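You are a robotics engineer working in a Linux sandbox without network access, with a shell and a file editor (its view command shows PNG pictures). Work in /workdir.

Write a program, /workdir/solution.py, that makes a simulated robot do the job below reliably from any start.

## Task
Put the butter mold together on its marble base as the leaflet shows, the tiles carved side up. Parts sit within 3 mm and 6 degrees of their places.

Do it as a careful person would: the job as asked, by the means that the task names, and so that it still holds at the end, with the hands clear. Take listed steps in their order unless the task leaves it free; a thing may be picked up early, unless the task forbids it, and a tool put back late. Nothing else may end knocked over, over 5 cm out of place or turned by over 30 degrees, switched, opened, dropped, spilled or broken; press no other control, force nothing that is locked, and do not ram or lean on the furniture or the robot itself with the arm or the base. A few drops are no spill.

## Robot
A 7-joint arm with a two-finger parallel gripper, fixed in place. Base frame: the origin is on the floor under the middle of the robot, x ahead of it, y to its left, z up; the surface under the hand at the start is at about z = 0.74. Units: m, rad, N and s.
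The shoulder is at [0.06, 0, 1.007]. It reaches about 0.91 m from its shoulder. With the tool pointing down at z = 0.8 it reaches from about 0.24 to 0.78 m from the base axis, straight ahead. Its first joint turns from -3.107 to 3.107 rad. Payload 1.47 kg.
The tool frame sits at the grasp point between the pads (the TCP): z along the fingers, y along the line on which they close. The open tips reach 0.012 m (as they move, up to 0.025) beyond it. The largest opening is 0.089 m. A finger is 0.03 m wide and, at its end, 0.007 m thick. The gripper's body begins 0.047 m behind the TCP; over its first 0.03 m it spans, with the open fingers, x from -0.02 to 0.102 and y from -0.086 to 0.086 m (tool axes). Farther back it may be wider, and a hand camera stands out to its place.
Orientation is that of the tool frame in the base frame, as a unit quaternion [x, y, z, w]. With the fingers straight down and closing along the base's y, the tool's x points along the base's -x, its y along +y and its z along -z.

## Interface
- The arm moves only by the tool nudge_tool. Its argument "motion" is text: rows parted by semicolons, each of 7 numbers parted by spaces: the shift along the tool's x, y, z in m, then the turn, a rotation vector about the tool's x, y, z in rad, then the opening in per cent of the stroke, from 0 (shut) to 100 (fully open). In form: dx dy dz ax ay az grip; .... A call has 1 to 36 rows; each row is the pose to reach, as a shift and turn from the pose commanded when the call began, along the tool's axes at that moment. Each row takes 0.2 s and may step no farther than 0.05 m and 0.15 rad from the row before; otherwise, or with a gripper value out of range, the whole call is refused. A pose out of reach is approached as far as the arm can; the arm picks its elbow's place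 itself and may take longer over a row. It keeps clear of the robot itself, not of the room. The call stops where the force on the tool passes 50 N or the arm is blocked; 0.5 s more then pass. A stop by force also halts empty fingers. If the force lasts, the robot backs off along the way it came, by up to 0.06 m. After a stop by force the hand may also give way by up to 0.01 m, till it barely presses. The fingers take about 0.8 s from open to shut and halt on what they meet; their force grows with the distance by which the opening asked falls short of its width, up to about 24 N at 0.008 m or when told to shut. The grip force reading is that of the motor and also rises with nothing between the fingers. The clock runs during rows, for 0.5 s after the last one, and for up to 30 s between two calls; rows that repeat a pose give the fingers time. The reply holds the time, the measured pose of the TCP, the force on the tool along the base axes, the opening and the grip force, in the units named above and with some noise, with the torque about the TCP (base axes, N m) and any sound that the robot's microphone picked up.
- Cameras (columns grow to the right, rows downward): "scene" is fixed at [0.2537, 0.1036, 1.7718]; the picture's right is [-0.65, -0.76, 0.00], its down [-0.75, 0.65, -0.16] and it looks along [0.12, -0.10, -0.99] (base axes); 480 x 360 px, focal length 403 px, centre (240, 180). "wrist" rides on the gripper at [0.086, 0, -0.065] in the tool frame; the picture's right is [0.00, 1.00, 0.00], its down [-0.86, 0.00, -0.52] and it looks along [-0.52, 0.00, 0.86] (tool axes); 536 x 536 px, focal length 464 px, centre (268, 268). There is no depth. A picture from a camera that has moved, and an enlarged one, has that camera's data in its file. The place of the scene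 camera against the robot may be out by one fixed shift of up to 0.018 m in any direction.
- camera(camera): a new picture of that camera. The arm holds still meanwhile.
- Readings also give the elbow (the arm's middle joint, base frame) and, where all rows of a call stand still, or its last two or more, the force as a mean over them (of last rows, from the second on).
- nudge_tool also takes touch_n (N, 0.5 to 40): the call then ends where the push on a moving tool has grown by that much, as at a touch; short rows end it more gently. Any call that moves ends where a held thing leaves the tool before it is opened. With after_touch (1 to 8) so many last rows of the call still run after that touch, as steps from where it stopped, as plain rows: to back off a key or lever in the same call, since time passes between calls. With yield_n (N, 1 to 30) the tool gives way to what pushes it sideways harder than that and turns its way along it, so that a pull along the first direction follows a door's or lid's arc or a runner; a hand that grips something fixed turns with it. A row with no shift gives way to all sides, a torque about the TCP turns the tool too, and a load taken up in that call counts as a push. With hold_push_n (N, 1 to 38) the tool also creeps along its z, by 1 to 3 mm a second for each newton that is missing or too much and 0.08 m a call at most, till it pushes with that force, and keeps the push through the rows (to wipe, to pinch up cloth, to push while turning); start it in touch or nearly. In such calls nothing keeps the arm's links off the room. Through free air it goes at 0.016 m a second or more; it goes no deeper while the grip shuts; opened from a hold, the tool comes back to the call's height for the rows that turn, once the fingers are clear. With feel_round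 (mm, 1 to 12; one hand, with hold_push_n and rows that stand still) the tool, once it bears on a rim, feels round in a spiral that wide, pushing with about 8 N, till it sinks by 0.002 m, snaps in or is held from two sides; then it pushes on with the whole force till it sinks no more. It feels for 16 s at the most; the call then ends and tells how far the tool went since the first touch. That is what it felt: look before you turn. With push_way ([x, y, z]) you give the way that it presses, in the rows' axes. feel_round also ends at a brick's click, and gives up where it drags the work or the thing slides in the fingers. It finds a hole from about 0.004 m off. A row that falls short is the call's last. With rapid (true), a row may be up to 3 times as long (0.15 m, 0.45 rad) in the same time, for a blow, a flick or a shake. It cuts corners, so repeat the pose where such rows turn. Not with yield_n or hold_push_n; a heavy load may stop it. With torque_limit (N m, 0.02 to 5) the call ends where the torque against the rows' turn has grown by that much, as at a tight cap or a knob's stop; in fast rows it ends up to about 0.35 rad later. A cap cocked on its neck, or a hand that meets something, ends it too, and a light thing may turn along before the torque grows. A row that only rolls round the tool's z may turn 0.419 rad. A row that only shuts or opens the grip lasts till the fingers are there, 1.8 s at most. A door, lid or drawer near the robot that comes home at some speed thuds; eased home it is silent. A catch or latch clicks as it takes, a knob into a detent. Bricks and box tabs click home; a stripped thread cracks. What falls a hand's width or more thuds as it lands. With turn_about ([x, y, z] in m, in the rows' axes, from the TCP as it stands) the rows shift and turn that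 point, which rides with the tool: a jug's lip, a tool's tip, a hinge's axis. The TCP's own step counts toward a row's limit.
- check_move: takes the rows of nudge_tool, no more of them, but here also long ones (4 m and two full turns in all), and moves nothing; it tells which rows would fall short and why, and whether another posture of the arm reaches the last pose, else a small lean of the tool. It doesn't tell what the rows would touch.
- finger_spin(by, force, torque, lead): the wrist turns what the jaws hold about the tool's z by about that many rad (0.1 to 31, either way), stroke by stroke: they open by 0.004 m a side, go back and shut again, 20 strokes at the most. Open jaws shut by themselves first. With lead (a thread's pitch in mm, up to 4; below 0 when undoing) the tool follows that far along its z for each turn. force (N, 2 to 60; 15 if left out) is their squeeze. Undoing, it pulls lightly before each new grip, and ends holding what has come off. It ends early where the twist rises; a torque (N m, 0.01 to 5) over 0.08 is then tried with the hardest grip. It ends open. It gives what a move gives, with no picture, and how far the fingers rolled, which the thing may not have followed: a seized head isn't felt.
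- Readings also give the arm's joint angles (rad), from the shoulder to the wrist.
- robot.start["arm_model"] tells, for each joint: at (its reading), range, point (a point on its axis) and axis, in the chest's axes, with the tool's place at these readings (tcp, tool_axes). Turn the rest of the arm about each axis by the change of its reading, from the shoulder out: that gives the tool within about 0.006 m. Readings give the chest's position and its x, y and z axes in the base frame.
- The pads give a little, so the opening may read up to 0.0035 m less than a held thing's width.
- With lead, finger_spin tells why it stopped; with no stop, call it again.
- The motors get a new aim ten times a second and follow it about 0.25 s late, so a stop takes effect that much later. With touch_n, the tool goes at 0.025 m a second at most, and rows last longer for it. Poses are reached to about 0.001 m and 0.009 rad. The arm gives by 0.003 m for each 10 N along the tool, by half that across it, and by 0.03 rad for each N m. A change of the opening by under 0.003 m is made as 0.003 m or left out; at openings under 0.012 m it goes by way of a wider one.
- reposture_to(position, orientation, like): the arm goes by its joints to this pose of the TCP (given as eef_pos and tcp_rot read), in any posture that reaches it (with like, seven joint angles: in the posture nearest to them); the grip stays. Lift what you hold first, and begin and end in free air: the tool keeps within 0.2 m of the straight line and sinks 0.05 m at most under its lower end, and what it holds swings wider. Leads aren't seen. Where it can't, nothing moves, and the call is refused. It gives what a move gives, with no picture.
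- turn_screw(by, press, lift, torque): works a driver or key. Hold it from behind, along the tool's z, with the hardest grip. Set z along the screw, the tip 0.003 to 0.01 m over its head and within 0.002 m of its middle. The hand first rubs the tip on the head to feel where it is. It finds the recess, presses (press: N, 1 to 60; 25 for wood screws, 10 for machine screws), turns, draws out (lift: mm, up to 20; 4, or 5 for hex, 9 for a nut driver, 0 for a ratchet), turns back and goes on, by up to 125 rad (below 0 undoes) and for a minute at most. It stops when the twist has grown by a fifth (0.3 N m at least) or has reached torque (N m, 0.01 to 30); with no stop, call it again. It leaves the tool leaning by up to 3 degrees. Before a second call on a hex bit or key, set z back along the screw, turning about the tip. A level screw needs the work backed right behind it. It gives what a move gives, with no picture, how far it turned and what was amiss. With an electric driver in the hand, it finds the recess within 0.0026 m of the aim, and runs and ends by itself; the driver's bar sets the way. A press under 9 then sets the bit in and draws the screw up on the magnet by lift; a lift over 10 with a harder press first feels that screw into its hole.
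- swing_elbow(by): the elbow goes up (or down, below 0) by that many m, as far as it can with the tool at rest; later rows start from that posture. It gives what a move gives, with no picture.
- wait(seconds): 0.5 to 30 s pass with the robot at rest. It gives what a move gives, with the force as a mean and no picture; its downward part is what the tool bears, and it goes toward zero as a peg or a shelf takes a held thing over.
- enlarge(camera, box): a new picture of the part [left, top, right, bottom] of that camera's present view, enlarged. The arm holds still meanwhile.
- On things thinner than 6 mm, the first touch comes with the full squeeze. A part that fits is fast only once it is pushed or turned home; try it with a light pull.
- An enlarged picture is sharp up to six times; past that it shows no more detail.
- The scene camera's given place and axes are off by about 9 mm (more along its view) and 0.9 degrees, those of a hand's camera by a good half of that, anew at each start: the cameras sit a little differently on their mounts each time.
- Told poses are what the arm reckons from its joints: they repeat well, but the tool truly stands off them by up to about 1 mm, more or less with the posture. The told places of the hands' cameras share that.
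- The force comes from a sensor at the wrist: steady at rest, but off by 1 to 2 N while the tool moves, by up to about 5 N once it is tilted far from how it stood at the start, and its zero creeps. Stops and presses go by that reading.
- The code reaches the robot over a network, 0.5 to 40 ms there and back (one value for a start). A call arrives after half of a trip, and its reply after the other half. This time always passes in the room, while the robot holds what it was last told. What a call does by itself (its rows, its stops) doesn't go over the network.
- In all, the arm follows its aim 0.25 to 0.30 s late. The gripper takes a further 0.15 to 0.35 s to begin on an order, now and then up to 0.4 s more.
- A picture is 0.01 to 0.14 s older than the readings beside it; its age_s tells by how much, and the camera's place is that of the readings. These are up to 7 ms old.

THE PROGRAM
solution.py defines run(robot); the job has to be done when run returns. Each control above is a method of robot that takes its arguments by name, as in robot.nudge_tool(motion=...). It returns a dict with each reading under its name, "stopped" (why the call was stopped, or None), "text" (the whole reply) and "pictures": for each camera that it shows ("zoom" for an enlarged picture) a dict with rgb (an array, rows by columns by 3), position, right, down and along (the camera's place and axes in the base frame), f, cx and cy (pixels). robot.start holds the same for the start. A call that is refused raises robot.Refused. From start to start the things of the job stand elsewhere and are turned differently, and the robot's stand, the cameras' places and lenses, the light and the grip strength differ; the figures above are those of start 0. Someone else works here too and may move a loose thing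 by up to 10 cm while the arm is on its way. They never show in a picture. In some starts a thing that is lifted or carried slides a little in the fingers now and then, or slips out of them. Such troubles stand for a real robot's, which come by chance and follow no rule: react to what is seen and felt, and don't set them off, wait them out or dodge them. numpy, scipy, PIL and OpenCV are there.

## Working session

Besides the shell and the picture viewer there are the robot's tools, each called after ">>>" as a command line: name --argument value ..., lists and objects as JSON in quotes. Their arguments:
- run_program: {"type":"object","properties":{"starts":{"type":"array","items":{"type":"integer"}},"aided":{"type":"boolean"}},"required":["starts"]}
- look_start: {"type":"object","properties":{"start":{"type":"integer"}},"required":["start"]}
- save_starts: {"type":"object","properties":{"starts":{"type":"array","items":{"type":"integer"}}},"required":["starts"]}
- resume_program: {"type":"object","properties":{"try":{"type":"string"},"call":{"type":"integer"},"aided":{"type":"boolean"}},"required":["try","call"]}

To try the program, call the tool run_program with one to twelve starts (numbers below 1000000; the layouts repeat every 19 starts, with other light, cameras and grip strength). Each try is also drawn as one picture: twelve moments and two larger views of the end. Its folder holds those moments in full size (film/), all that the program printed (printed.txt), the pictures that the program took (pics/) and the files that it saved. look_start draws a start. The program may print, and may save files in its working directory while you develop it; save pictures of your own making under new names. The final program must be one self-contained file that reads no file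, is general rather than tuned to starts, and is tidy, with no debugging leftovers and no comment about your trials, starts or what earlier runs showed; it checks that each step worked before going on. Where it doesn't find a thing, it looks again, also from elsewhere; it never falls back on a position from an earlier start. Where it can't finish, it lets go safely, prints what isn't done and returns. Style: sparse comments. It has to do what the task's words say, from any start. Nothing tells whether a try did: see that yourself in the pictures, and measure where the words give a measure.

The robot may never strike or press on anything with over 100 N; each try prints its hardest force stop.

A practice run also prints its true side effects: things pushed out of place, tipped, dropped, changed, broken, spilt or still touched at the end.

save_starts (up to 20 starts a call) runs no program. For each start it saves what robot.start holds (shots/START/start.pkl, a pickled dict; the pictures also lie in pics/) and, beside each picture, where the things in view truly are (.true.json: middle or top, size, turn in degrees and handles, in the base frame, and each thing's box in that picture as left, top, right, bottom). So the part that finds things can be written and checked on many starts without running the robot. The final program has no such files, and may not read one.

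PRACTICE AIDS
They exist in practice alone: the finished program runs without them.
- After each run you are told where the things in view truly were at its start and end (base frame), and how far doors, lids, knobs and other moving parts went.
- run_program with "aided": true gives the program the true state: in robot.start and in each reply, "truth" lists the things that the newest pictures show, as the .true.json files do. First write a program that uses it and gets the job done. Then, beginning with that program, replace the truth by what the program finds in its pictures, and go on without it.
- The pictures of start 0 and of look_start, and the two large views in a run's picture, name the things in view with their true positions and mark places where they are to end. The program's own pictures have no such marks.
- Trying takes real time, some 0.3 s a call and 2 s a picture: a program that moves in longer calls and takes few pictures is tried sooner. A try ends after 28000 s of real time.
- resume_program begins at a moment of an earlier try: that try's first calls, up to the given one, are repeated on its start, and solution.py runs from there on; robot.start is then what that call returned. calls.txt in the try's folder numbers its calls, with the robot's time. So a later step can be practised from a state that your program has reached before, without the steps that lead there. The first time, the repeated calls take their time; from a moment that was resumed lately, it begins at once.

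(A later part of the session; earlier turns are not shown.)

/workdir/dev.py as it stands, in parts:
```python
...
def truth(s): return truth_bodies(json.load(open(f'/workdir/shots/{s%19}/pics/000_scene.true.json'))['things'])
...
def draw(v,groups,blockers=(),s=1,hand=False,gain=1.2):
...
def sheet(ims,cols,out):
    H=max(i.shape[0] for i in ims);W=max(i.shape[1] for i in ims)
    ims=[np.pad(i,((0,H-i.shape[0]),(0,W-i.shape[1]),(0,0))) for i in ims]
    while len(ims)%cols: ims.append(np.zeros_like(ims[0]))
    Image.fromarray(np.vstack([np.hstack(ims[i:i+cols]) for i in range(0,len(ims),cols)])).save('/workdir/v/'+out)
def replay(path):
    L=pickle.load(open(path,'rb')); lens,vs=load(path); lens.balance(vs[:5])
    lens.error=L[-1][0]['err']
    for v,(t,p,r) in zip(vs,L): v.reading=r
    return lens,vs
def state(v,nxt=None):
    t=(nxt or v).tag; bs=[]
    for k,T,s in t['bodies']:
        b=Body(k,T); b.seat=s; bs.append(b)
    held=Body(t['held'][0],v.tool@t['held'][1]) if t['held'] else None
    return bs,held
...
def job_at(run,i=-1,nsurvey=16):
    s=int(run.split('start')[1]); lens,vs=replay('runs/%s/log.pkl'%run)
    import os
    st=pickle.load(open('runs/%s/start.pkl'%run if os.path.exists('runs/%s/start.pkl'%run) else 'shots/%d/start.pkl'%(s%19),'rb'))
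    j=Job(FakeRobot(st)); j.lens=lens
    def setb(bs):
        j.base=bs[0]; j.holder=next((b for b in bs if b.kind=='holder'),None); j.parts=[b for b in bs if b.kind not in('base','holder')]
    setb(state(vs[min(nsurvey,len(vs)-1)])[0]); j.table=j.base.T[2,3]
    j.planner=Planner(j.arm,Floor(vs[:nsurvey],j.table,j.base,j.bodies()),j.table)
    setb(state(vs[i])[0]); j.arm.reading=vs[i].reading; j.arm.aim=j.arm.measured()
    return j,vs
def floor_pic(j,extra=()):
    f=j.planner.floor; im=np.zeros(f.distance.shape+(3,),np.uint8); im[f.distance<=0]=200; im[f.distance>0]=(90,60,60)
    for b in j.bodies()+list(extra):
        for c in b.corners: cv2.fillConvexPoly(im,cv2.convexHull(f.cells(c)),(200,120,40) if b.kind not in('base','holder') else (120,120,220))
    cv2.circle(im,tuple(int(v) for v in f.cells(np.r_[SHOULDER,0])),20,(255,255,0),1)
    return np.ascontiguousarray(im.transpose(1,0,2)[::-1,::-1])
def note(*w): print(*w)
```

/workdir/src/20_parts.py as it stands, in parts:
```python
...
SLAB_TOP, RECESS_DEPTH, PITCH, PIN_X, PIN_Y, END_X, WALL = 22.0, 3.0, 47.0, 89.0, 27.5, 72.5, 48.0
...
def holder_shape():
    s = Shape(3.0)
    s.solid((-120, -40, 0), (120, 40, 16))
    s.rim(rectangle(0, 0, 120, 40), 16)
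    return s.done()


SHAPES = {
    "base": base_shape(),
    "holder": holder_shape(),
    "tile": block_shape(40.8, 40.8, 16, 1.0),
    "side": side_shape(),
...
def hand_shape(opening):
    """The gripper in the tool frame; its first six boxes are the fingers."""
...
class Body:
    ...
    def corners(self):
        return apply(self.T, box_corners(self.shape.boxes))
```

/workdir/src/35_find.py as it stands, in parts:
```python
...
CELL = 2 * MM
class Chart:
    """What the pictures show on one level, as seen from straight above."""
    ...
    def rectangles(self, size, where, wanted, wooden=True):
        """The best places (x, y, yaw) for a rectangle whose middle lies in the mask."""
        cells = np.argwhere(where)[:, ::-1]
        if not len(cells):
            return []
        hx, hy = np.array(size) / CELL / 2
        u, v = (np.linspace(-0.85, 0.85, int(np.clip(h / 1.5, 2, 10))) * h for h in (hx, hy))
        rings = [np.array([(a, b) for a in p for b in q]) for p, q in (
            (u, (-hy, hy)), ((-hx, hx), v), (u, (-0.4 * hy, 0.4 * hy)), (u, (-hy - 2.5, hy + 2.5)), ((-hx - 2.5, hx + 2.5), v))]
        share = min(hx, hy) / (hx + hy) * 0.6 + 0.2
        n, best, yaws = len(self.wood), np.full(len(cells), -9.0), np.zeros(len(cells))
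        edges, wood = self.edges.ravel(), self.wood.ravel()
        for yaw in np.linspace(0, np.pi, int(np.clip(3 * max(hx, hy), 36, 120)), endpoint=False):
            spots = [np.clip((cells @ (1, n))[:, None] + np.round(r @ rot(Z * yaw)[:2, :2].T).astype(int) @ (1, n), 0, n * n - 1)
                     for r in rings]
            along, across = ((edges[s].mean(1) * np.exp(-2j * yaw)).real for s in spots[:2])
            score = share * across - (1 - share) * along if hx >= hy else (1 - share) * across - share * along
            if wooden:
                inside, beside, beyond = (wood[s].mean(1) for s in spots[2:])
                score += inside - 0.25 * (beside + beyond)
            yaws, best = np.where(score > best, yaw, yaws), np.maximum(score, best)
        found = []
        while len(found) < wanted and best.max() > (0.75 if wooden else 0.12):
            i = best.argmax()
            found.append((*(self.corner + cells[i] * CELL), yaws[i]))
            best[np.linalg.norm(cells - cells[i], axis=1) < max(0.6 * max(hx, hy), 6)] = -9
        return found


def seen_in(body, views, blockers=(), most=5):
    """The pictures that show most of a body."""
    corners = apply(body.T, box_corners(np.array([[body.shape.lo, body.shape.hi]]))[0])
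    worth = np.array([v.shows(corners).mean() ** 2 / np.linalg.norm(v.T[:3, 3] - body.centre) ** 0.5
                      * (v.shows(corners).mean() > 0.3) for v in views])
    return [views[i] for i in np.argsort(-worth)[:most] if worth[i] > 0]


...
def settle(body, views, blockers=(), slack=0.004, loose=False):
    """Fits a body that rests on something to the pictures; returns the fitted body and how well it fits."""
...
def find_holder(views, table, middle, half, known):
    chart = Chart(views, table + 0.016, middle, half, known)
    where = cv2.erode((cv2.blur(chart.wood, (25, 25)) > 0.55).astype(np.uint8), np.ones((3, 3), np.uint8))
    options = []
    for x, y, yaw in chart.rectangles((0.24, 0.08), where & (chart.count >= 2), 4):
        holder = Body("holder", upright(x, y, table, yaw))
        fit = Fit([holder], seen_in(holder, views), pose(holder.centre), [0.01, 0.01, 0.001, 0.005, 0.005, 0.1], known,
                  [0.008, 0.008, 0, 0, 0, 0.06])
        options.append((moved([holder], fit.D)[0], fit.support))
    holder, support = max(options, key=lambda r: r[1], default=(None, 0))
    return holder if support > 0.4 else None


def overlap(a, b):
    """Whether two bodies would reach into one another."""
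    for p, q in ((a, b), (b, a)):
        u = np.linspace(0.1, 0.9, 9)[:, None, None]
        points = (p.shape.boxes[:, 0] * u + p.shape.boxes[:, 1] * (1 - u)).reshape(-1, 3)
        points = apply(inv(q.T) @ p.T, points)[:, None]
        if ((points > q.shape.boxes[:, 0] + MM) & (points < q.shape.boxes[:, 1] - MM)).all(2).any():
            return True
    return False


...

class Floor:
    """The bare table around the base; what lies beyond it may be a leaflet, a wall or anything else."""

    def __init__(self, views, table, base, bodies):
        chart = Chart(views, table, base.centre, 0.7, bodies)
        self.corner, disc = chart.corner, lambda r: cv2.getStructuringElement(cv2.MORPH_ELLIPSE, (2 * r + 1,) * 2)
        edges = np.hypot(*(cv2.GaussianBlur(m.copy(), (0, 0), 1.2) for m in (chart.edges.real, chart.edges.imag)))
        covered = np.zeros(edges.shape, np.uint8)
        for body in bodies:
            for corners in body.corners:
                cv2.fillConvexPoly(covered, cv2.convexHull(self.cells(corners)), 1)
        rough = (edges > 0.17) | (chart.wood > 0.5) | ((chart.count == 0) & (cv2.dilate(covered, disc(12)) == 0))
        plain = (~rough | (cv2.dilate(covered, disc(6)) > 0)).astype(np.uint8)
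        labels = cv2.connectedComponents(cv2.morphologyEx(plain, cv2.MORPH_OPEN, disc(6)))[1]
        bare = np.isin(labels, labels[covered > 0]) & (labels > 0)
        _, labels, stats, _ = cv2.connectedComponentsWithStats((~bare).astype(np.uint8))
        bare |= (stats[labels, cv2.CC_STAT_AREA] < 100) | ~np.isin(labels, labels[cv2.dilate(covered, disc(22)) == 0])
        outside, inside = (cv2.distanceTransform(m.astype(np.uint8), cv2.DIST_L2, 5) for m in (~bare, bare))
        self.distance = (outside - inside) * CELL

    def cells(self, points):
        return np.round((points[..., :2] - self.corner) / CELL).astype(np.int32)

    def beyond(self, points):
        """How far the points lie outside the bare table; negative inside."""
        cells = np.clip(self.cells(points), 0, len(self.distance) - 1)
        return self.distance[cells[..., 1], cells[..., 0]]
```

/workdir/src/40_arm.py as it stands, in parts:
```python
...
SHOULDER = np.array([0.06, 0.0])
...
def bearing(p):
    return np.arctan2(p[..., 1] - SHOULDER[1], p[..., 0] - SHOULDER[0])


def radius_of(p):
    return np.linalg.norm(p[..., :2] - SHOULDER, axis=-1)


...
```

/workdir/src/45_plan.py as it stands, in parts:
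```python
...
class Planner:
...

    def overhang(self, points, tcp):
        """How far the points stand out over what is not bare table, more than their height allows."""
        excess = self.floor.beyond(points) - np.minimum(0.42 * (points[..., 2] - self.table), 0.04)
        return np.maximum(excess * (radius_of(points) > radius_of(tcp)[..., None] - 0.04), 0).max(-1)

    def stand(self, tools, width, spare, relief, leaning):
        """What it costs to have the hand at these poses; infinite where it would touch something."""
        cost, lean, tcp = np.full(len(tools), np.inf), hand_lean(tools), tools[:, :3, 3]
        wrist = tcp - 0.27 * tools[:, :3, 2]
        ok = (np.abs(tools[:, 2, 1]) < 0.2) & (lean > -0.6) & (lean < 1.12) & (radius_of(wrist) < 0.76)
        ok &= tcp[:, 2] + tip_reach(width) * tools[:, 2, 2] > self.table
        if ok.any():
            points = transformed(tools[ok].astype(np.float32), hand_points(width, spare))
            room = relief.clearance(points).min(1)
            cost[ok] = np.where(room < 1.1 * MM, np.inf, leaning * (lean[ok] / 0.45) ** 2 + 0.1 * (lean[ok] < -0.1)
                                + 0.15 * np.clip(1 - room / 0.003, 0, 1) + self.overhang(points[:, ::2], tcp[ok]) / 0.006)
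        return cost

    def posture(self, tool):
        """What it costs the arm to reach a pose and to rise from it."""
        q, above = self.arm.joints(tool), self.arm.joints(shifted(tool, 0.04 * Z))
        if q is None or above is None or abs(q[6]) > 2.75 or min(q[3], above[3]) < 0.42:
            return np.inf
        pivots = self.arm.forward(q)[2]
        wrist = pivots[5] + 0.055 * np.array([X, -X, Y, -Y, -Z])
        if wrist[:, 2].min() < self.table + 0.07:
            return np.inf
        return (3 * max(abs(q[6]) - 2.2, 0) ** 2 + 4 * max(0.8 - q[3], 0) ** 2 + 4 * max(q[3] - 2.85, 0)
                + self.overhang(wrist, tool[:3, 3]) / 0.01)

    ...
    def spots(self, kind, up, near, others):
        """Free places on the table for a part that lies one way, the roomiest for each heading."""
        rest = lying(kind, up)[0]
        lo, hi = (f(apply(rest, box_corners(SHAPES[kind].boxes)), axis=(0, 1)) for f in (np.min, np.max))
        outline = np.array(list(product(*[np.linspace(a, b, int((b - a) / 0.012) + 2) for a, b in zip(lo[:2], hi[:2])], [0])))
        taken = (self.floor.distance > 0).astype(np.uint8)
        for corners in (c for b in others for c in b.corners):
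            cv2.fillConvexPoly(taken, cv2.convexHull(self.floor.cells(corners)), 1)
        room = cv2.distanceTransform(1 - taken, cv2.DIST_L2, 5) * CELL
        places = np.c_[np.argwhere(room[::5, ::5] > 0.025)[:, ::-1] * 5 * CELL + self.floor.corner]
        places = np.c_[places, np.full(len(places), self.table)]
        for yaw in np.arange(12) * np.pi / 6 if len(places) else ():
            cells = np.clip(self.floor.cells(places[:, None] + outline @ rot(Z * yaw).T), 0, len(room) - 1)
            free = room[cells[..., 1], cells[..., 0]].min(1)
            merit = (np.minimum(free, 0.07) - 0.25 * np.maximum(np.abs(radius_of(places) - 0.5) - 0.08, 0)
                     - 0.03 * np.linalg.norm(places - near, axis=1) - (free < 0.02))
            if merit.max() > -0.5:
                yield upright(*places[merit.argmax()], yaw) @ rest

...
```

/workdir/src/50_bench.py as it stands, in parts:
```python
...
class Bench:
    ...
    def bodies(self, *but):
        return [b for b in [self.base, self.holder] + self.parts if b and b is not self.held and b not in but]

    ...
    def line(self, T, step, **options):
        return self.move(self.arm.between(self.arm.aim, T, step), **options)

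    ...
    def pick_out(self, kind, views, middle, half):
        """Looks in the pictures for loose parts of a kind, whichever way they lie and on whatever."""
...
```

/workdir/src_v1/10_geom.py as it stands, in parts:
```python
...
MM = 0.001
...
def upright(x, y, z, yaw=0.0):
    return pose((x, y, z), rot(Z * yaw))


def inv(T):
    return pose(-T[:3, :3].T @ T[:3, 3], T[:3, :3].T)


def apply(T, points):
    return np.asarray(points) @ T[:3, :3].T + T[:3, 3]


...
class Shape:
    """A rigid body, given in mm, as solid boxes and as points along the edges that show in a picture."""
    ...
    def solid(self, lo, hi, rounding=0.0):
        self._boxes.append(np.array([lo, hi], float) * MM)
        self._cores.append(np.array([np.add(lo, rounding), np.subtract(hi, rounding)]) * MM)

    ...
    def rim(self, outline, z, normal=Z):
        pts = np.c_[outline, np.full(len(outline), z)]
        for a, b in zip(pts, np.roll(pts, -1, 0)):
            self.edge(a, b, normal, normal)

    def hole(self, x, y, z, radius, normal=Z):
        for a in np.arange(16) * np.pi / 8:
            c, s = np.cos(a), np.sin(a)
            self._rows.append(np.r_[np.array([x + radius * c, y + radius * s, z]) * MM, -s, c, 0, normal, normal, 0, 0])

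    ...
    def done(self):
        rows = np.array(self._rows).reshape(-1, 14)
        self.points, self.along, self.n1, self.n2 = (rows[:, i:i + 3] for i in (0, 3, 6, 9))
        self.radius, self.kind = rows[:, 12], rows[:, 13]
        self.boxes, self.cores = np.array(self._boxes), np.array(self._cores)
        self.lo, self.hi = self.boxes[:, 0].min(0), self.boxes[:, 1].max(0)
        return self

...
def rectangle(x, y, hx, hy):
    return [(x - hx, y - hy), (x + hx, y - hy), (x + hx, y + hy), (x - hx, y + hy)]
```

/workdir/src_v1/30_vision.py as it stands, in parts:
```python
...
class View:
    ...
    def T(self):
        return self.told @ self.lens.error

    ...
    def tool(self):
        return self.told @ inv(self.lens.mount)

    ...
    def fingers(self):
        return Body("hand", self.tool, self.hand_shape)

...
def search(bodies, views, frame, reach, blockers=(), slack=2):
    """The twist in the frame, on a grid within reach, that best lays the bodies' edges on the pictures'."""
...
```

View /workdir/v/a.png

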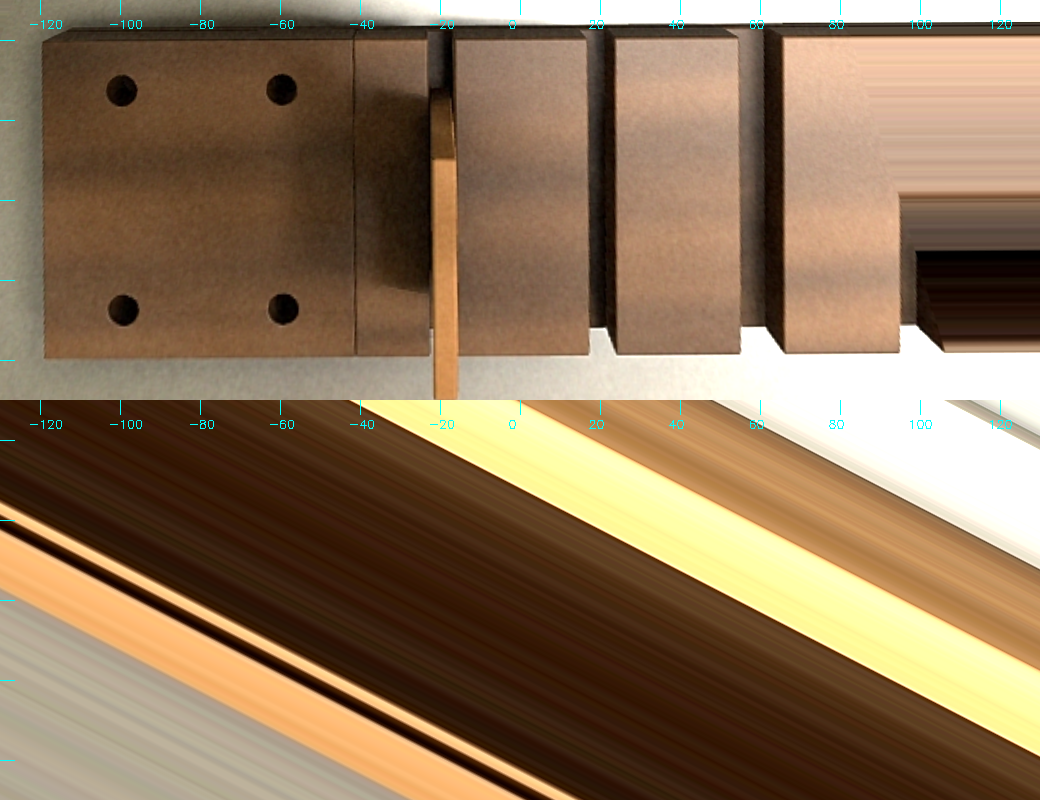

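```bash
cd /workdir && python3 - <<'E'
import re
p='src/20_parts.py'; s=open(p).read()
s=s.replace('''    s = Shape(3.0)
    s.solid((-120, -40, 0), (120, 40, 16))
    s.rim(rectangle(0, 0, 120, 40), 16)
    return s.done()
''','''    s = Shape(3.0)
    s.solid((-120, -40, 0), (120, 40, 5))
    cuts = [-120] + [x + k * half for x, half in ((-20, 3.25), (20, 3.25), (60, 5.3), (100, 5.3)) for k in (-1, 1)] + [120]
    for x0, x1 in zip(cuts[::2], cuts[1::2]):
        s.solid((x0, -40, 0), (x1, 40, 16))
        s.rim(rectangle((x0 + x1) / 2, 0, (x1 - x0) / 2, 40), 16)
    for x, y in product((-100, -60), (-PIN_Y, PIN_Y)):
        s.hole(x, y, 16, 3.9)
    return s.done()
''')
open(p,'w').write(s)
p='src/35_find.py'; s=open(p).read()
a=s.index('    options = []\n    for x, y, yaw in chart.rectangles((0.24'); b=s.index('def overlap')
s=s[:a]+'''    options = []
    for (x, y, yaw), turn in product(chart.rectangles((0.24, 0.08), where & (chart.count >= 2), 4), (0, np.pi)):
        holder = Body("holder", upright(x, y, table, yaw + turn))
        chosen = seen_in(holder, views)
        holder.T = search([holder], chosen, holder.T, [0.09, 0.008, 0, 0, 0, 0.06], known) @ holder.T
        options.append(settle(holder, seen_in(holder, views), known))
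    holder, quality = max(options, key=lambda r: r[1], default=(None, 0))
    note("  holder", [round(q, 2) for _, q in options])
    return holder if quality > 0.25 else None


'''+s[b:]
open(p,'w').write(s)
E
cat > /tmp/h2.py <<'E'
exec(open('dev.py').read())
import os
for d in sorted(glob.glob('runs/01[245]_start*')):
    if not os.path.exists(d+'/log.pkl'): continue
    s=int(d.split('start')[1])
    try: lens,vs=replay(d+'/log.pkl'); bs,_=state(vs[min(16,len(vs)-1)])
    except Exception as e: print(d,'skip',e); continue
    tr=truth(s); e=[b for b in tr if b.kind=='end']; dv=[b for b in tr if b.kind=='divider']
    ce,cd=np.mean([b.centre for b in e],0),np.mean([b.centre for b in dv],0)
    t0=time.time()
    h=find_holder(vs[:16],bs[0].T[2,3],bs[0].centre,0.6,[b for b in bs if b.kind in('base','side','presser')])
    print(d,None if h is None else (apply(inv(h.T),np.array([cd,ce]))[:,:2]*1000).ravel(),round(time.time()-t0,1))
E
python3 /tmp/h2.py 2>&1 | sed 's/np.float64//g'
```

```text
runs/012_start0 skip string indices must be integers, not 'str'
runs/012_start1 skip string indices must be integers, not 'str'
runs/012_start10 skip string indices must be integers, not 'str'
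runs/012_start12 skip string indices must be integers, not 'str'
runs/012_start15 skip string indices must be integers, not 'str'
runs/012_start17 skip string indices must be integers, not 'str'
runs/012_start18 skip string indices must be integers, not 'str'
runs/012_start2 skip string indices must be integers, not 'str'
runs/012_start3 skip string indices must be integers, not 'str'
runs/012_start4 skip string indices must be integers, not 'str'
runs/012_start5 skip string indices must be integers, not 'str'
runs/012_start6 skip string indices must be integers, not 'str'
  holder [(0.79), (0.54), (0.01), (0.05), (0.79), (0.55), (-0.23), (-0.35)]
runs/014_start1 [-1.25 -1.02 79.56 -1.  ] 3.9
  holder [(0.87), (0.63), (0.87), (0.62), (-0.1), (0.01), (0.87), (0.64)]
runs/014_start6 [-0.52  0.64 79.54  0.55] 2.8
  holder [(0.79), (0.53), (-0.41), (-0.26), (-0.5), (-0.63)]
runs/015_start19 [ 0.17 -0.35 79.83 -0.69] 2.2
  holder [(0.82), (0.6), (0.81), (0.57), (-0.14), (-0.41), (0.82), (0.6)]
runs/015_start21 [ 0.91 -0.11 80.72 -0.15] 3.1
  holder [(0.74), (0.56), (0.74), (0.55), (0.74), (0.22)]
runs/015_start23 [-1.8  1.1 78.2  1. ] 3.2
  holder [(0.71), (0.43), (-0.03), (0.03), (0.71), (0.48), (-0.26), (-0.29)]
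runs/015_start29 [-0.88  0.96 78.97  0.94] 2.9
  holder [(0.8), (0.57), (0.8), (0.59), (0.79), (0.59), (-0.1), (-0.33)]
runs/015_start31 [-0.76 -1.   79.24 -1.09] 3.9
  holder [(0.78), (0.55), (0.78), (0.55), (0.78), (0.55)]
runs/015_start34 [-0.43 -0.6  79.33 -0.59] 2.6
  holder [(0.84), (0.6), (0.84), (0.6), (-0.26), (-0.21), (-0.46), (-0.37)]
runs/015_start36 [-0.18  0.47 79.33  0.37] 2.8
  holder [(0.7), (0.5), (0.7), (0.52), (-0.25), (-0.22), (-0.01), (-0.01)]
runs/015_start37 [ 0.48 -0.7  80.14 -0.65] 2.9
```

```bash
cd /workdir && sed -i 's/return holder if quality > 0.25 else None/return holder if quality > 0.4 else None/; /note("  holder", /d' src/35_find.py && cat > /tmp/f1.py <<'E'
exec(open('dev.py').read())
ims=[]
for s in (19,21,23,29,31,37):
    j,vs=job_at('015_start%d'%s,16)
    ch=Chart(vs[:16],j.table,j.base.centre,0.7,j.bodies())
    li=np.clip(ch.light*1.2,0,255).astype(np.uint8); im=np.repeat(li[...,None],3,2)
    f=j.planner.floor
    cs,_=cv2.findContours((f.distance<=0).astype(np.uint8),cv2.RETR_LIST,cv2.CHAIN_APPROX_NONE); cv2.drawContours(im,cs,-1,(255,0,0),2)
    for b in j.bodies():
        for c in b.corners: cv2.fillConvexPoly(im,cv2.convexHull(f.cells(c)),(200,120,40) if b.kind not in('base','holder') else (120,120,220))
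    cv2.circle(im,tuple(int(v) for v in f.cells(np.r_[SHOULDER,0])),20,(255,255,0),2)
    im=np.ascontiguousarray(im.transpose(1,0,2)[::-1,::-1]); im=cv2.resize(im,(490,490),interpolation=cv2.INTER_AREA); cv2.putText(im,str(s),(5,22),0,.7,(255,255,0),2)
    ims.append(im)
sheet(ims,3,'a.png')
E
python3 /tmp/f1.py
```

```text
(no output)
```

View /workdir/v/a.png

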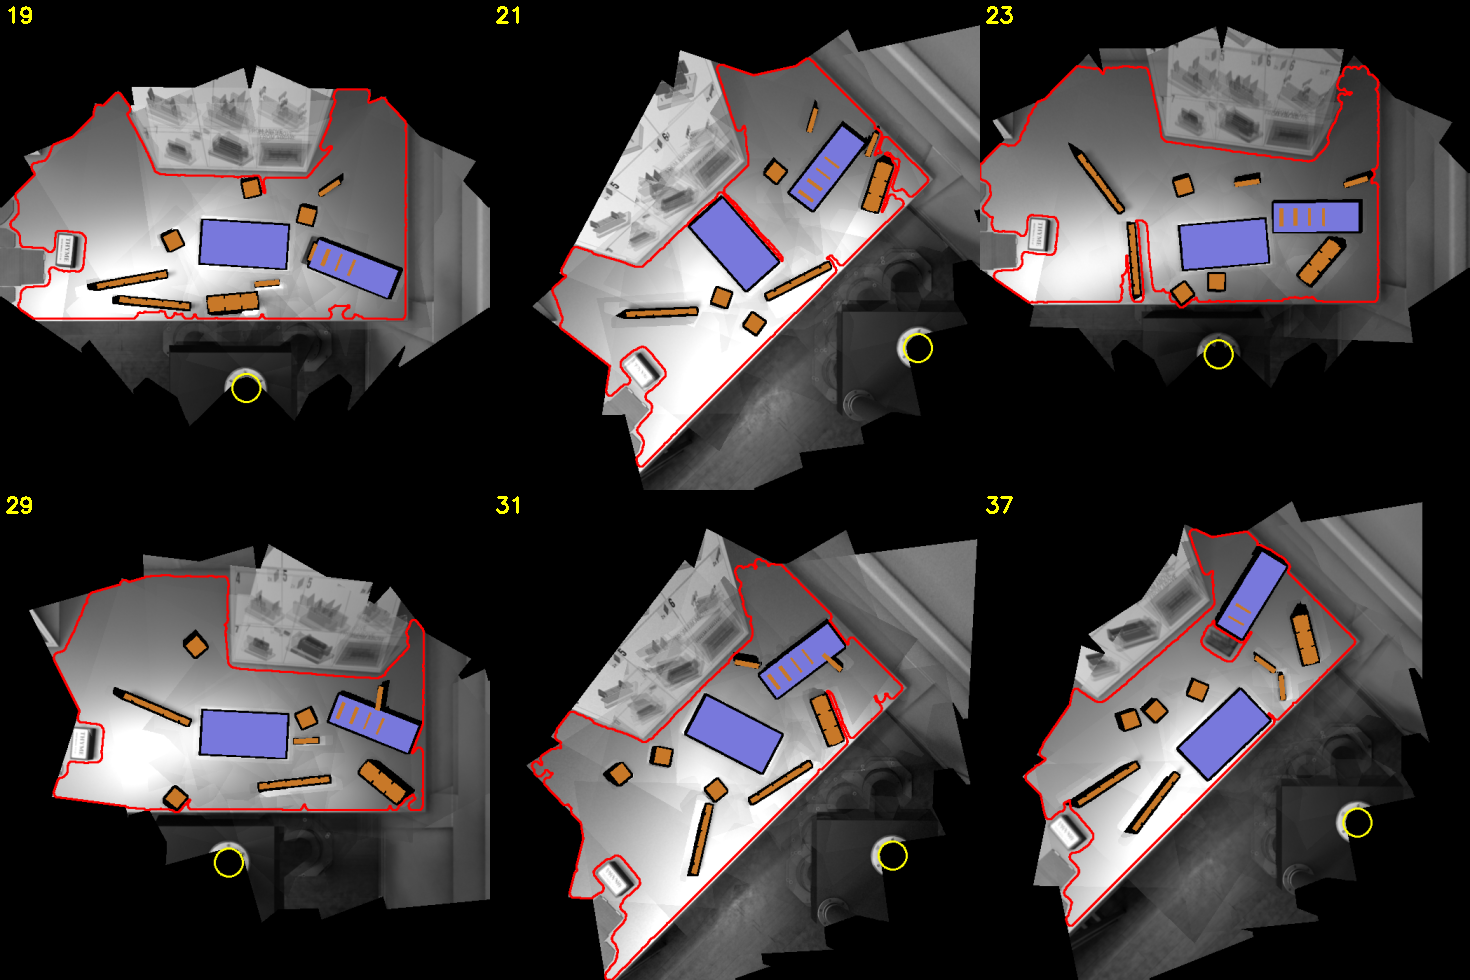

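```bash
cd /workdir && python3 - <<'E'
p='src/35_find.py'; s=open(p).read()
s=s.replace('''def seen_in(body''','''    def lines(self, angles, inside):
        """Straight edges (length, outward normal, offset) that leave the given points on their inner side."""
        cells = np.argwhere(np.abs(self.edges) > 0.08)
        points, edges = cells[:, ::-1] * CELL + self.corner, self.edges[tuple(cells.T)]
        for angle in angles:
            normal = np.array([np.cos(angle), np.sin(angle)])
            first = (inside[:, :2] @ normal).max()
            weight = np.minimum(np.abs(edges), 0.25) * 4 * CELL * (np.cos(np.angle(edges) - 2 * angle) > 0.85)
            length = np.convolve(np.histogram(points @ normal - first, 300, (0, 300 * CELL), weights=weight)[0], (0.5, 1, 0.5), "same") / 2
            yield length.max(), normal, first + (length.argmax() + 0.5) * CELL


def seen_in(body''').replace('''        return found


    def lines''','''        return found

    def lines''')
open(p,'w').write(s)
E
cat > /tmp/f2.py <<'E'
exec(open('dev.py').read())
for d in sorted(glob.glob('runs/01[45]_start*')):
    j,vs=job_at(d[5:],16)
    t0=time.time()
    ch=Chart(vs[:16],j.table,j.base.centre,0.7,j.bodies())
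    inside=np.array([b.centre for b in j.bodies()])
    a0=bearing(j.base.centre)+np.pi
    L=[l for l in ch.lines(a0+np.radians(np.arange(-60,60,0.5)),inside) if l[2]<SHOULDER@l[1]]
    ln,n,o=max(L,key=lambda l:l[0]); a=np.arctan2(n[1],n[0])
    out=[]
    for sg in (1,-1):
        l,m,o2=max(ch.lines(a+sg*np.pi/2+np.radians([-1,-.5,0,.5,1]),inside),key=lambda l:l[0])
        gap=[ (o2-(v.fingers.T[:3,3][:2]@m), o2-(Body('h',v.tool,hand_shape(.089)).corners.reshape(-1,3)[:,:2]@m).max()) for v in vs[:16]]
        out.append('len %.2f ang %.1f off %.3f gaps %s'%(l,np.degrees(np.arctan2(m[1],m[0])),o2,np.sort(np.array(gap)[:,1]*1000)[:3].round()))
    print(d[5:],'near %.2f %.1f %.3f'%(ln,np.degrees(a),o),out,round(time.time()-t0,1))
E
python3 /tmp/f2.py
```

```text
014_start1 near 1.18 -134.4 -0.349 ['len 0.50 ang -44.9 off 0.412 gaps [118. 133. 218.]', 'len 0.11 ang 134.6 off 0.602 gaps [314. 316. 318.]'] 2.2
014_start6 near 0.90 179.9 -0.252 ['len 0.64 ang -90.1 off 0.587 gaps [248. 249. 326.]', 'len 0.10 ang 90.4 off 0.418 gaps [186. 200. 285.]'] 2.1
015_start19 near 1.05 -179.8 -0.252 ['len 0.56 ang -90.3 off 0.459 gaps [164. 177. 256.]', 'len 0.15 ang 91.2 off 0.639 gaps [354. 370. 444.]'] 2.0
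015_start21 near 1.18 -134.9 -0.351 ['len 0.51 ang -44.9 off 0.481 gaps [194. 208. 297.]', 'len 0.17 ang 135.1 off 0.628 gaps [310. 338. 341.]'] 2.4
015_start23 near 0.99 -179.8 -0.203 ['len 0.62 ang -89.8 off 0.462 gaps [165. 176. 249.]', 'len 0.14 ang 90.7 off 0.576 gaps [287. 301. 380.]'] 2.2
015_start29 near 0.82 179.7 -0.204 ['len 0.64 ang -89.8 off 0.732 gaps [362. 371. 417.]', 'len 0.12 ang 90.7 off 0.469 gaps [301. 310. 331.]'] 1.9
015_start31 near 1.19 -135.0 -0.352 ['len 0.54 ang -45.0 off 0.410 gaps [106. 123. 204.]', 'len 0.12 ang 134.0 off 0.530 gaps [248. 254. 285.]'] 2.3
015_start34 near 1.24 -134.6 -0.300 ['len 0.56 ang -45.1 off 0.410 gaps [124. 139. 227.]', 'len 0.14 ang 134.9 off 0.699 gaps [407. 410. 441.]'] 1.6
015_start36 near 1.12 -134.7 -0.351 ['len 0.55 ang -44.7 off 0.366 gaps [ 81.  97. 184.]', 'len 0.12 ang 135.3 off 0.678 gaps [367. 386. 389.]'] 1.7
015_start37 near 1.22 -135.0 -0.399 ['len 0.50 ang -45.0 off 0.479 gaps [185. 201. 287.]', 'len 0.13 ang 135.0 off 0.595 gaps [309. 314. 355.]'] 1.6
```

```bash
cd /workdir && N=40 python3 sm.py 015 21 23 29 34 | cut -c1-220; grep -n "clamp\|stopped" runs/015_start21/notes.txt | cut -c1-250 | tail -12
```

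```text
== 015_start34 takes 3 felt  seen 0.73 pinch 0.76 seat 0.97 wall 155 Not finished, because a carved tile cannot be grasped where it lies. Still to be placed: 1 x carved tile, 2 x grooved side, 2 x end board, 2 x thin div
    [27] tile [274.3 795.4 746.4] seat None cost 3.2 lean 30 t 99.8
    tile[28] wrong width 0.0
    tile[28] hunt tile 0 [0.3 0.8 0.7]
    [31] found tile [370.5 790.2 747.1] up [ 0. -0. 1.] 0.92
== 015_start29 takes 14 felt til,sid,end seen 0.73 pinch 0.26 seat 0.59 mold 0.64 wall 487 Not finished, because a pinned clamp cannot be grasped where it lies. Still to be placed: 1 x pinned clamp, 1 x triple presser.
    tile[28] wrong width 0.0
    tile[28] hunt tile 0 [0.2 0.2 0.7]
    [31] found tile [244.3 151.1 748.8] up [-0. 0. 1.] 0.99
    tile[32] wrong width 0.0
    tile[32] hunt tile 0 [0.2 0.2 0.7]
    [35] found tile [243.7 150.9 748. ] up [-0. 0. 1.] 0.9
    [35] tile [243.7 150.9 748. ] seat 2 cost 1.5 lean -16 t 135.0
    tile[37] pinch 40.9 [-0.4 0.8 0.8 1.6 -6.9 0.5] 0.54 154
    tile[40] hold 0.43 134 wide [ 0.3 -0. -0.4 -1.2 -4.5 1.6] 0.44 135
    tile[41] seated 0.59 140 free [ -0.3 -0.5 1.6 10.2 -18.6 6. ] 0.8
    clamp[76] pinch 12.0 [-0.1 0.7 0.1 -1.7 1.9 2.1] 0.51 75
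    clamp[80] seen [ 4.5 -0.2 -4.1 0.5 -88.7 10.5] 0.87
    clamp[82] pinch 69.2 [-2.3 -0.3 0.6 -2.6 0.4 -3.4] 0.26 174
    clamp[82] hunt clamp 0 [ 0.5 -0.4 0.8]
    [85] found clamp [ 411.2 -507.5 751.1] up [-0. 1. -0.] 1.0
== 015_start23 takes 11 felt til,sid,div,div seen 0.73 pinch 0.71 seat 0.66 mold 0.62 wall 521 Not finished, because a pinned clamp cannot be grasped where it lies. Still to be placed: 1 x pinned clamp, 1 x triple presse
    [20] tile [267.6 6.2 747.9] seat 1 cost 1.7 lean -15 t 78.9
    [25] tile [235.1 102.8 747.6] seat 2 cost 2.4 lean -15 t 101.8
    end[52] hold 0.72 114 wide [ 0.1 0. 3.3 -2.6 3.9 0.5] 0.94 114
    divider[61] seen [ 1.5 -3.7 0.1 -1.4 0.1 -5.4] 0.73
    clamp[73] stopped: stopped in row 5: the held thing left the tool; the commanded pose is now the measured one [ 0.5 1.2 -0.5] 0.0
    clamp[73] SLIPPED [ 550. -389.6 804.5]
    clamp[73] hunt clamp 0 [ 0.5 -0.4 0.8]
    [76] found clamp [ 537.6 -390.2 746.3] up [0. 1. 0.] 0.9
== 015_start21 takes 16 felt til,end,div,div,div,div,div,div,div,div seen 0.64 pinch 0.47 mold 0.61 seat 0.87 wall 857 Not finished, because a pinned clamp cannot be grasped where it lies. Still to be placed: 1 x pinned 
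    tile[17] stopped: stopped in row 9: the held thing left the tool; the commanded pose is now the measured one [ 0. -0.4 -1. ] 19.5
    tile[17] SLIPPED [511.5 444.2 828. ]
    tile[17] hunt tile 0 [0.5 0.4 0.8]
    [20] found tile [537.8 424.7 747.8] up [-0. -0. 1.] 0.94
    tile[33] wrong width 0.0
    tile[33] hunt tile 0 [0.5 0.4 0.7]
    [36] found tile [438.1 413.7 748.5] up [-0. -0. 1.] 0.98
    side[50] stopped: stopped in row 5: the held thing left the tool; the commanded pose is now the measured one [ 0.1 -0.6 -0.4] 0.0
    side[50] SLIPPED [160.7 731.5 835.7]
    side[50] hunt side 0 [0.2 0.7 0.8]
    [53] found side [161.5 729.1 763.1] up [0. 0. 1.] 0.89
    divider[74] hold 0.35 96 wide [ 3.3 0.9 7.6 -4.2 -0.8 1.7] 0.8 96
    divider[75] hold 0.46 83 wide [ 2.7 -0.2 10.4 2.8 11.2 -1.5] 0.68 96
    divider[77] hold 0.46 125 wide [-10.2 -0.5 -8.5 3.2 114.5 -1.3] 0.4 78
    divider[79] hold 0.47 124 wide [ 6. 0.5 -7. -3.7 -1.9 5.3] 0.65 124
    divider[80] hold 0.64 124 wide [ 2.1 0.3 -5.4 -2.2 -58.4 -0.1] 0.71 119
    divider[82] hold 0.24 125 wide [ -9.2 -0.9 -3.7 5. -289.7 0.3] 0.83 77
    divider[87] hold 0.17 86 wide [-11.1 -0.1 -12.8 0.4 141.1 -0. ] 0.57 56
    divider[87] set down True [-0.5 -1.6 21.4]
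    divider[88] seen [-16.6 0.6 -9.5 23.8 49. -9.2] 0.83
    divider[90] pinch 5.3 [-0.1 -1. -0.1 -4.1 0.1 -0.9] 0.47 100
    divider[92] hold 0.54 79 wide [-3.8 -0.9 11.2 8.7 11.5 0.1] 0.95 81
    clamp[107] stopped: stopped in row 3: the force on the tool passed its limit at 50 N (the readings are from after the stop); the commanded pose is now the measured one [-0.1 0
    clamp[107] approach stopped [-2.1 -0.1 -2. ] [-4.2 12.1 71.8]
    clamp[107] hunt clamp 0 [0.6 0.1 0.8]
    [110] found clamp [565.8 260.9 751.8] up [ 0. 1. -0.] 0.89
12:[15]   found clamp [709.  300.5 755. ] up [0. 0. 1.] 0.89
13:[15]   found clamp [638.7 131.2 755.1] up [ 0. -0.  1.] 0.75
17:[17]   stopped: stopped in row 9: the held thing left the tool; the commanded pose is now the measured one [ 0.  -0.4 -1. ] 19.5
69:[50]   stopped: stopped in row 5: the held thing left the tool; the commanded pose is now the measured one [ 0.1 -0.6 -0.4] 0.0
169:[100] clamp [709.  300.5 755. ] seat 1 cost 0.2 lean -0 t 570.2
177:[106] clamp [638.7 131.2 755.1] seat 0 cost 0.6 lean 0 t 599.0
179:[107]   stopped: stopped in row 3: the force on the tool passed its limit at 50 N (the readings are from after the stop); the commanded pose is now the measured one [-0.1  0.1 -0.5] 83.5
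180:[107]   approach stopped [-2.1 -0.1 -2. ] [-4.2 12.1 71.8]
181:[107]   hunt clamp 0 [0.6 0.1 0.8]
182:[110]   found clamp [565.8 260.9 751.8] up [ 0.  1. -0.] 0.89
```

```bash
cd /workdir && sed -n '/^\[7[0-9]\]/p;/^\[9[0-4]\]/p' runs/015_start21/notes.txt | cut -c1-170 | head -60; cat > /tmp/s1.py <<'E'
exec(open('dev.py').read())
lens,vs=replay('runs/015_start21/log.pkl')
ims=[]
for i in (73,74,75,76,90,91,92,93):
    v=vs[i]; im=draw(v,[],gain=1.3)[:,168:368]; im=cv2.resize(im,None,fx=1,fy=1); im=np.ascontiguousarray(im); cv2.putText(im,str(i),(5,22),0,.7,(255,255,0),2); ims.append(im)
sheet(ims,8,'a.png')
E
python3 /tmp/s1.py
```

```text
[70]   steer [ 0.4 -0.2 -0.5] [ 0.2  0.1 -0.1]
[70]   down 0.7 [-0.5 -0.4  0.1]
[71]   seated 1.0 67 free [-0.1 -0.5  1.9  5.2 27.2  6.7] 1.0
[71] divider [556.3 270.1 768.8] seat 0 cost 0.0 lean -0 t 330.8
[72]   seen [  1.   -0.2   0.    2.7   0.3 -18.6] 0.64
[73]   pinch 5.0 [ 0.3 -0.3 -0.1 -0.4  0.6 -1.2] 0.98 43
[74]   hold 0.35 96 wide [ 3.3  0.9  7.6 -4.2 -0.8  1.7] 0.8 96
[74]   steer [  2.2  -1.9 -27.7] [-0.3  0.2 -0.1]
[75]   hold 0.46 83 wide [ 2.7 -0.2 10.4  2.8 11.2 -1.5] 0.68 96
[75]   steer [ 1.6 -3.   0.1] [-0.6 -0.4 -0. ]
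[76]   hold 0.66 96 wide [ -0.8   0.3  -0.8  -0.1 110.5  -3.2] 0.81 121
[76]   steer [ 3.2 -4.3 -1.5] [-5.  -4.3 -0.2]
[76]   down 50.7 [ 0.3 -0.5 -0.2]
[76]   felt [-0.3 -1.5 -2.5] [-1.3  3.   6.9] 
[76]   down 48.0 [-0.2 -0.4 -0.4]
[76]   felt [ 1.3  2.7 -2.1] [-2.7 -0.1  8.1] 
[76]   down 46.0 [-0.1  0.  -0.4]
[77]   hold 0.46 125 wide [-10.2  -0.5  -8.5   3.2 114.5  -1.3] 0.4 78
[77]   steer [  0.7   2.1 -35.9] [ 0.  -0.2 -0.1]
[78]   hold 0.69 124 wide [ 1.7 -0.  -1.8  0.1 -2.1  4.8] 0.72 124
[78]   steer [-1.2  0.4  0.4] [ 0.  -0.1 -0.1]
[79]   hold 0.47 124 wide [ 6.   0.5 -7.  -3.7 -1.9  5.3] 0.65 124
[79]   steer [ 3.4 -4.7 -6.1] [-0.1  0.1 -0. ]
[90]   pinch 5.3 [-0.1 -1.  -0.1 -4.1  0.1 -0.9] 0.47 100
[91]   steer [ -0.3   1.2 -35.5] [ 0.4 -0.2  0.3]
[92]   hold 0.54 79 wide [-3.8 -0.9 11.2  8.7 11.5  0.1] 0.95 81
[92]   steer [-1.5  3.5  3.2] [ 0.3 -1.1  0.4]
[93]   steer [0.2 0.2 0.2] [ 0.5 -0.2 -0.1]
[93]   down 47.1 [ 0.3  0.2 -0.3]
[93]   felt [ -0.1   0.7 -46.9] [-0.1 -0.2 -0.1] it sank and bears again, or is held from two sides; 
[93]   down 0.2 [-0.1 -0.1 -0.2]
[94]   seated 0.93 45 free [ 0.1 -0.  -0.1  0.5 13.   4.6] 1.0
[94] divider [588.1 245.5 768.6] seat 1 cost 0.0 lean -0 t 531.5
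```

View /workdir/v/a.png

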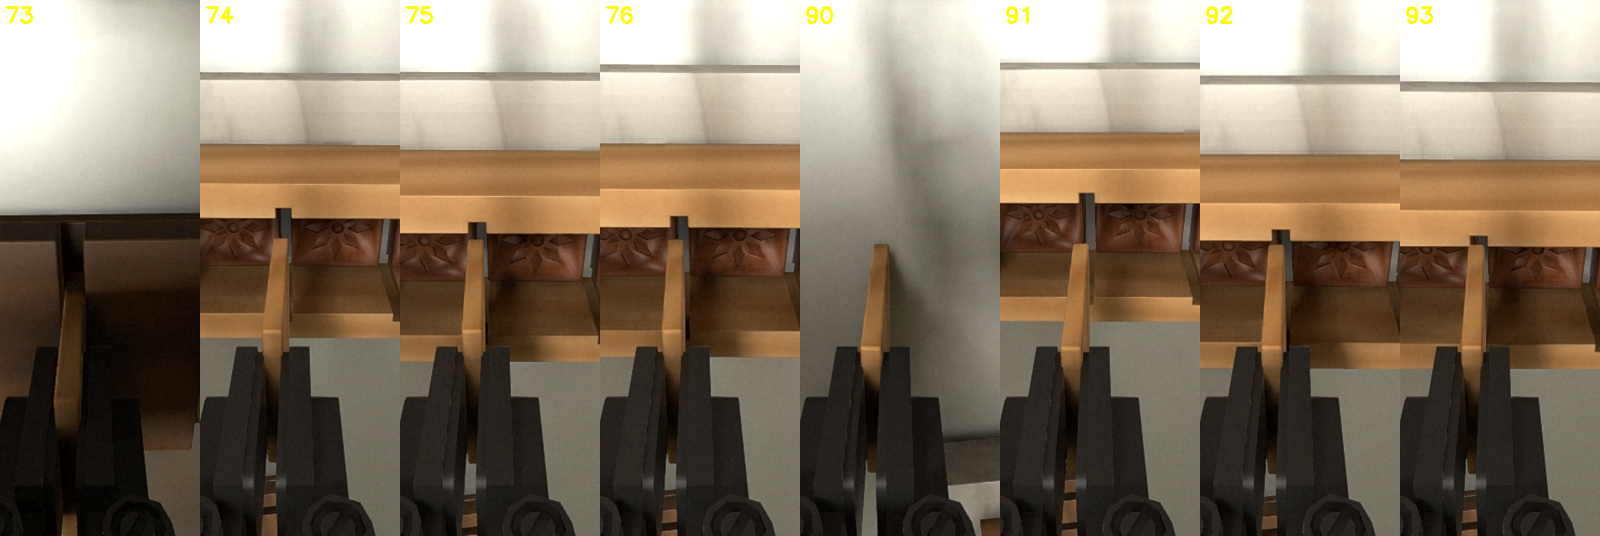

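```bash
cd /workdir && python3 - <<'E'
def sub(p,a,b,n=1):
    s=open(p).read(); assert a in s,(p,a); open(p,'w').write(s.replace(a,b,n))
p='src/35_find.py'
s=open(p).read(); a=s.index('class Floor:')
s=s[:a]+'''class Floor:
    """The bare table around the base. Its near edge is open, a table's end may be at a wall, and whatever else
    is not bare may be something that stands up, like the leaflet."""

    def __init__(self, views, table, base, bodies):
        chart = Chart(views, table, base.centre, 0.7, bodies)
        self.corner, disc = chart.corner, lambda r: cv2.getStructuringElement(cv2.MORPH_ELLIPSE, (2 * r + 1,) * 2)
        edges = np.hypot(*(cv2.GaussianBlur(m.copy(), (0, 0), 1.2) for m in (chart.edges.real, chart.edges.imag)))
        covered = np.zeros(edges.shape, np.uint8)
        for corners in (c for body in bodies for c in body.corners):
            cv2.fillConvexPoly(covered, cv2.convexHull(self.cells(corners)), 1)
        rough = (edges > 0.17) | (chart.wood > 0.5) | ((chart.count == 0) & (cv2.dilate(covered, disc(12)) == 0))
        plain = (~rough | (cv2.dilate(covered, disc(6)) > 0)).astype(np.uint8)
        labels = cv2.connectedComponents(cv2.morphologyEx(plain, cv2.MORPH_OPEN, disc(6)))[1]
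        bare = np.isin(labels, labels[covered > 0]) & (labels > 0)

        inside, places = np.array([b.centre for b in bodies]), np.indices(bare.shape)[::-1].transpose(1, 2, 0) * CELL + self.corner
        _, front, edge = max((line for line in chart.lines(bearing(base.centre) + np.radians(np.arange(120, 240, 0.5)), inside)
                              if line[2] < SHOULDER @ line[1]), key=lambda line: line[0])
        ends = (max(chart.lines(np.arctan2(front[1], front[0]) + np.radians(turn + np.linspace(-1, 1, 5)), inside),
                    key=lambda line: line[0]) for turn in (90, -90))
        self.walls = [(np.r_[normal, 0], offset) for length, normal, offset in ends if length > 0.3]
        off = np.max([places @ normal[:2] - offset for normal, offset in self.walls + [(front, edge)]], 0)
        taken = (~bare & (off < -0.012)).astype(np.uint8)
        _, labels, stats, _ = cv2.connectedComponentsWithStats(taken)
        taken &= (stats[labels, cv2.CC_STAT_AREA] > 100) & np.isin(labels, labels[cv2.dilate(covered, disc(22)) == 0])
        self.free = (taken == 0) & (off < -0.005)
        outside, inside = (cv2.distanceTransform(m, cv2.DIST_L2, 5) for m in (taken, 1 - taken))
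        self.distance = (outside - inside) * CELL

    def cells(self, points):
        return np.round((points[..., :2] - self.corner) / CELL).astype(np.int32)

    def beyond(self, points):
        """How far the points lie within what stands on the table; negative outside."""
        cells = np.clip(self.cells(points), 0, len(self.distance) - 1)
        return self.distance[cells[..., 1], cells[..., 0]]
'''
open(p,'w').write(s)

p='src/45_plan.py'
sub(p,'''    def overhang(self, points, tcp):
        """How far the points stand out over what is not bare table, more than their height allows."""
        excess = self.floor.beyond(points) - np.minimum(0.42 * (points[..., 2] - self.table), 0.04)
        return np.maximum(excess * (radius_of(points) > radius_of(tcp)[..., None] - 0.04), 0).max(-1)
''','''    def overhang(self, points):
        """How far the points reach into a wall, or over other things by more than their height allows."""
        excess = self.floor.beyond(points) - np.minimum(0.42 * (points[..., 2] - self.table), 0.04)
        for normal, offset in self.floor.walls:
            excess = np.maximum(excess, points @ normal - offset)
        return np.maximum(excess.max(-1), 0)
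''')
sub(p,"self.overhang(points[:, ::2], tcp[ok]) / 0.006","self.overhang(points[:, ::2]) / 0.004")
sub(p,"self.overhang(wrist, tool[:3, 3]) / 0.01","self.overhang(wrist) / 0.005")
sub(p,"taken = (self.floor.distance > 0).astype(np.uint8)","taken = (~self.floor.free).astype(np.uint8)")
sub('dev.py',"im[f.distance<=0]=200; im[f.distance>0]=(90,60,60)","im[f.free]=200; im[f.distance>0]=(140,60,60)")
E
cat > /tmp/p1.py <<'E'
exec(open('dev.py').read())
ims=[]
for s,kind in ((34,'tile'),(23,'clamp'),(29,'clamp'),(21,'clamp'),(37,'end'),(31,'clamp')):
    j,vs=job_at('015_start%d'%s,-1 if s not in(21,31) else 16)
    if s in (34,23,29):
        c={34:(370.5,790.2,747.1),23:(537.6,-390.2,746.3),29:(411.2,-507.5,751.1)}[s]
        n={34:3,23:3,29:3}[s]
        j.pick_out(kind,vs[-n:],np.array(c)*MM,0.2)
        pickle.dump([(b.kind,b.T,b.seat) for b in j.bodies()],open('/tmp/state%d.pkl'%s,'wb'))
    im=floor_pic(j); im=cv2.resize(im,(490,490),interpolation=cv2.INTER_AREA); cv2.putText(im,str(s),(5,22),0,.7,(255,255,0),2); ims.append(im)
sheet(ims,3,'a.png')
E
python3 /tmp/p1.py
```

```text
  found tile [370.52 790.23 747.2 ] up [-0.01 -0.01  1.  ] 0.92
  found clamp [ 537.66 -390.58  745.77] up [-0.02  1.    0.06] 0.9
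  found clamp [ 411.24 -507.5   751.16] up [-0.    1.   -0.01] 1.0
```

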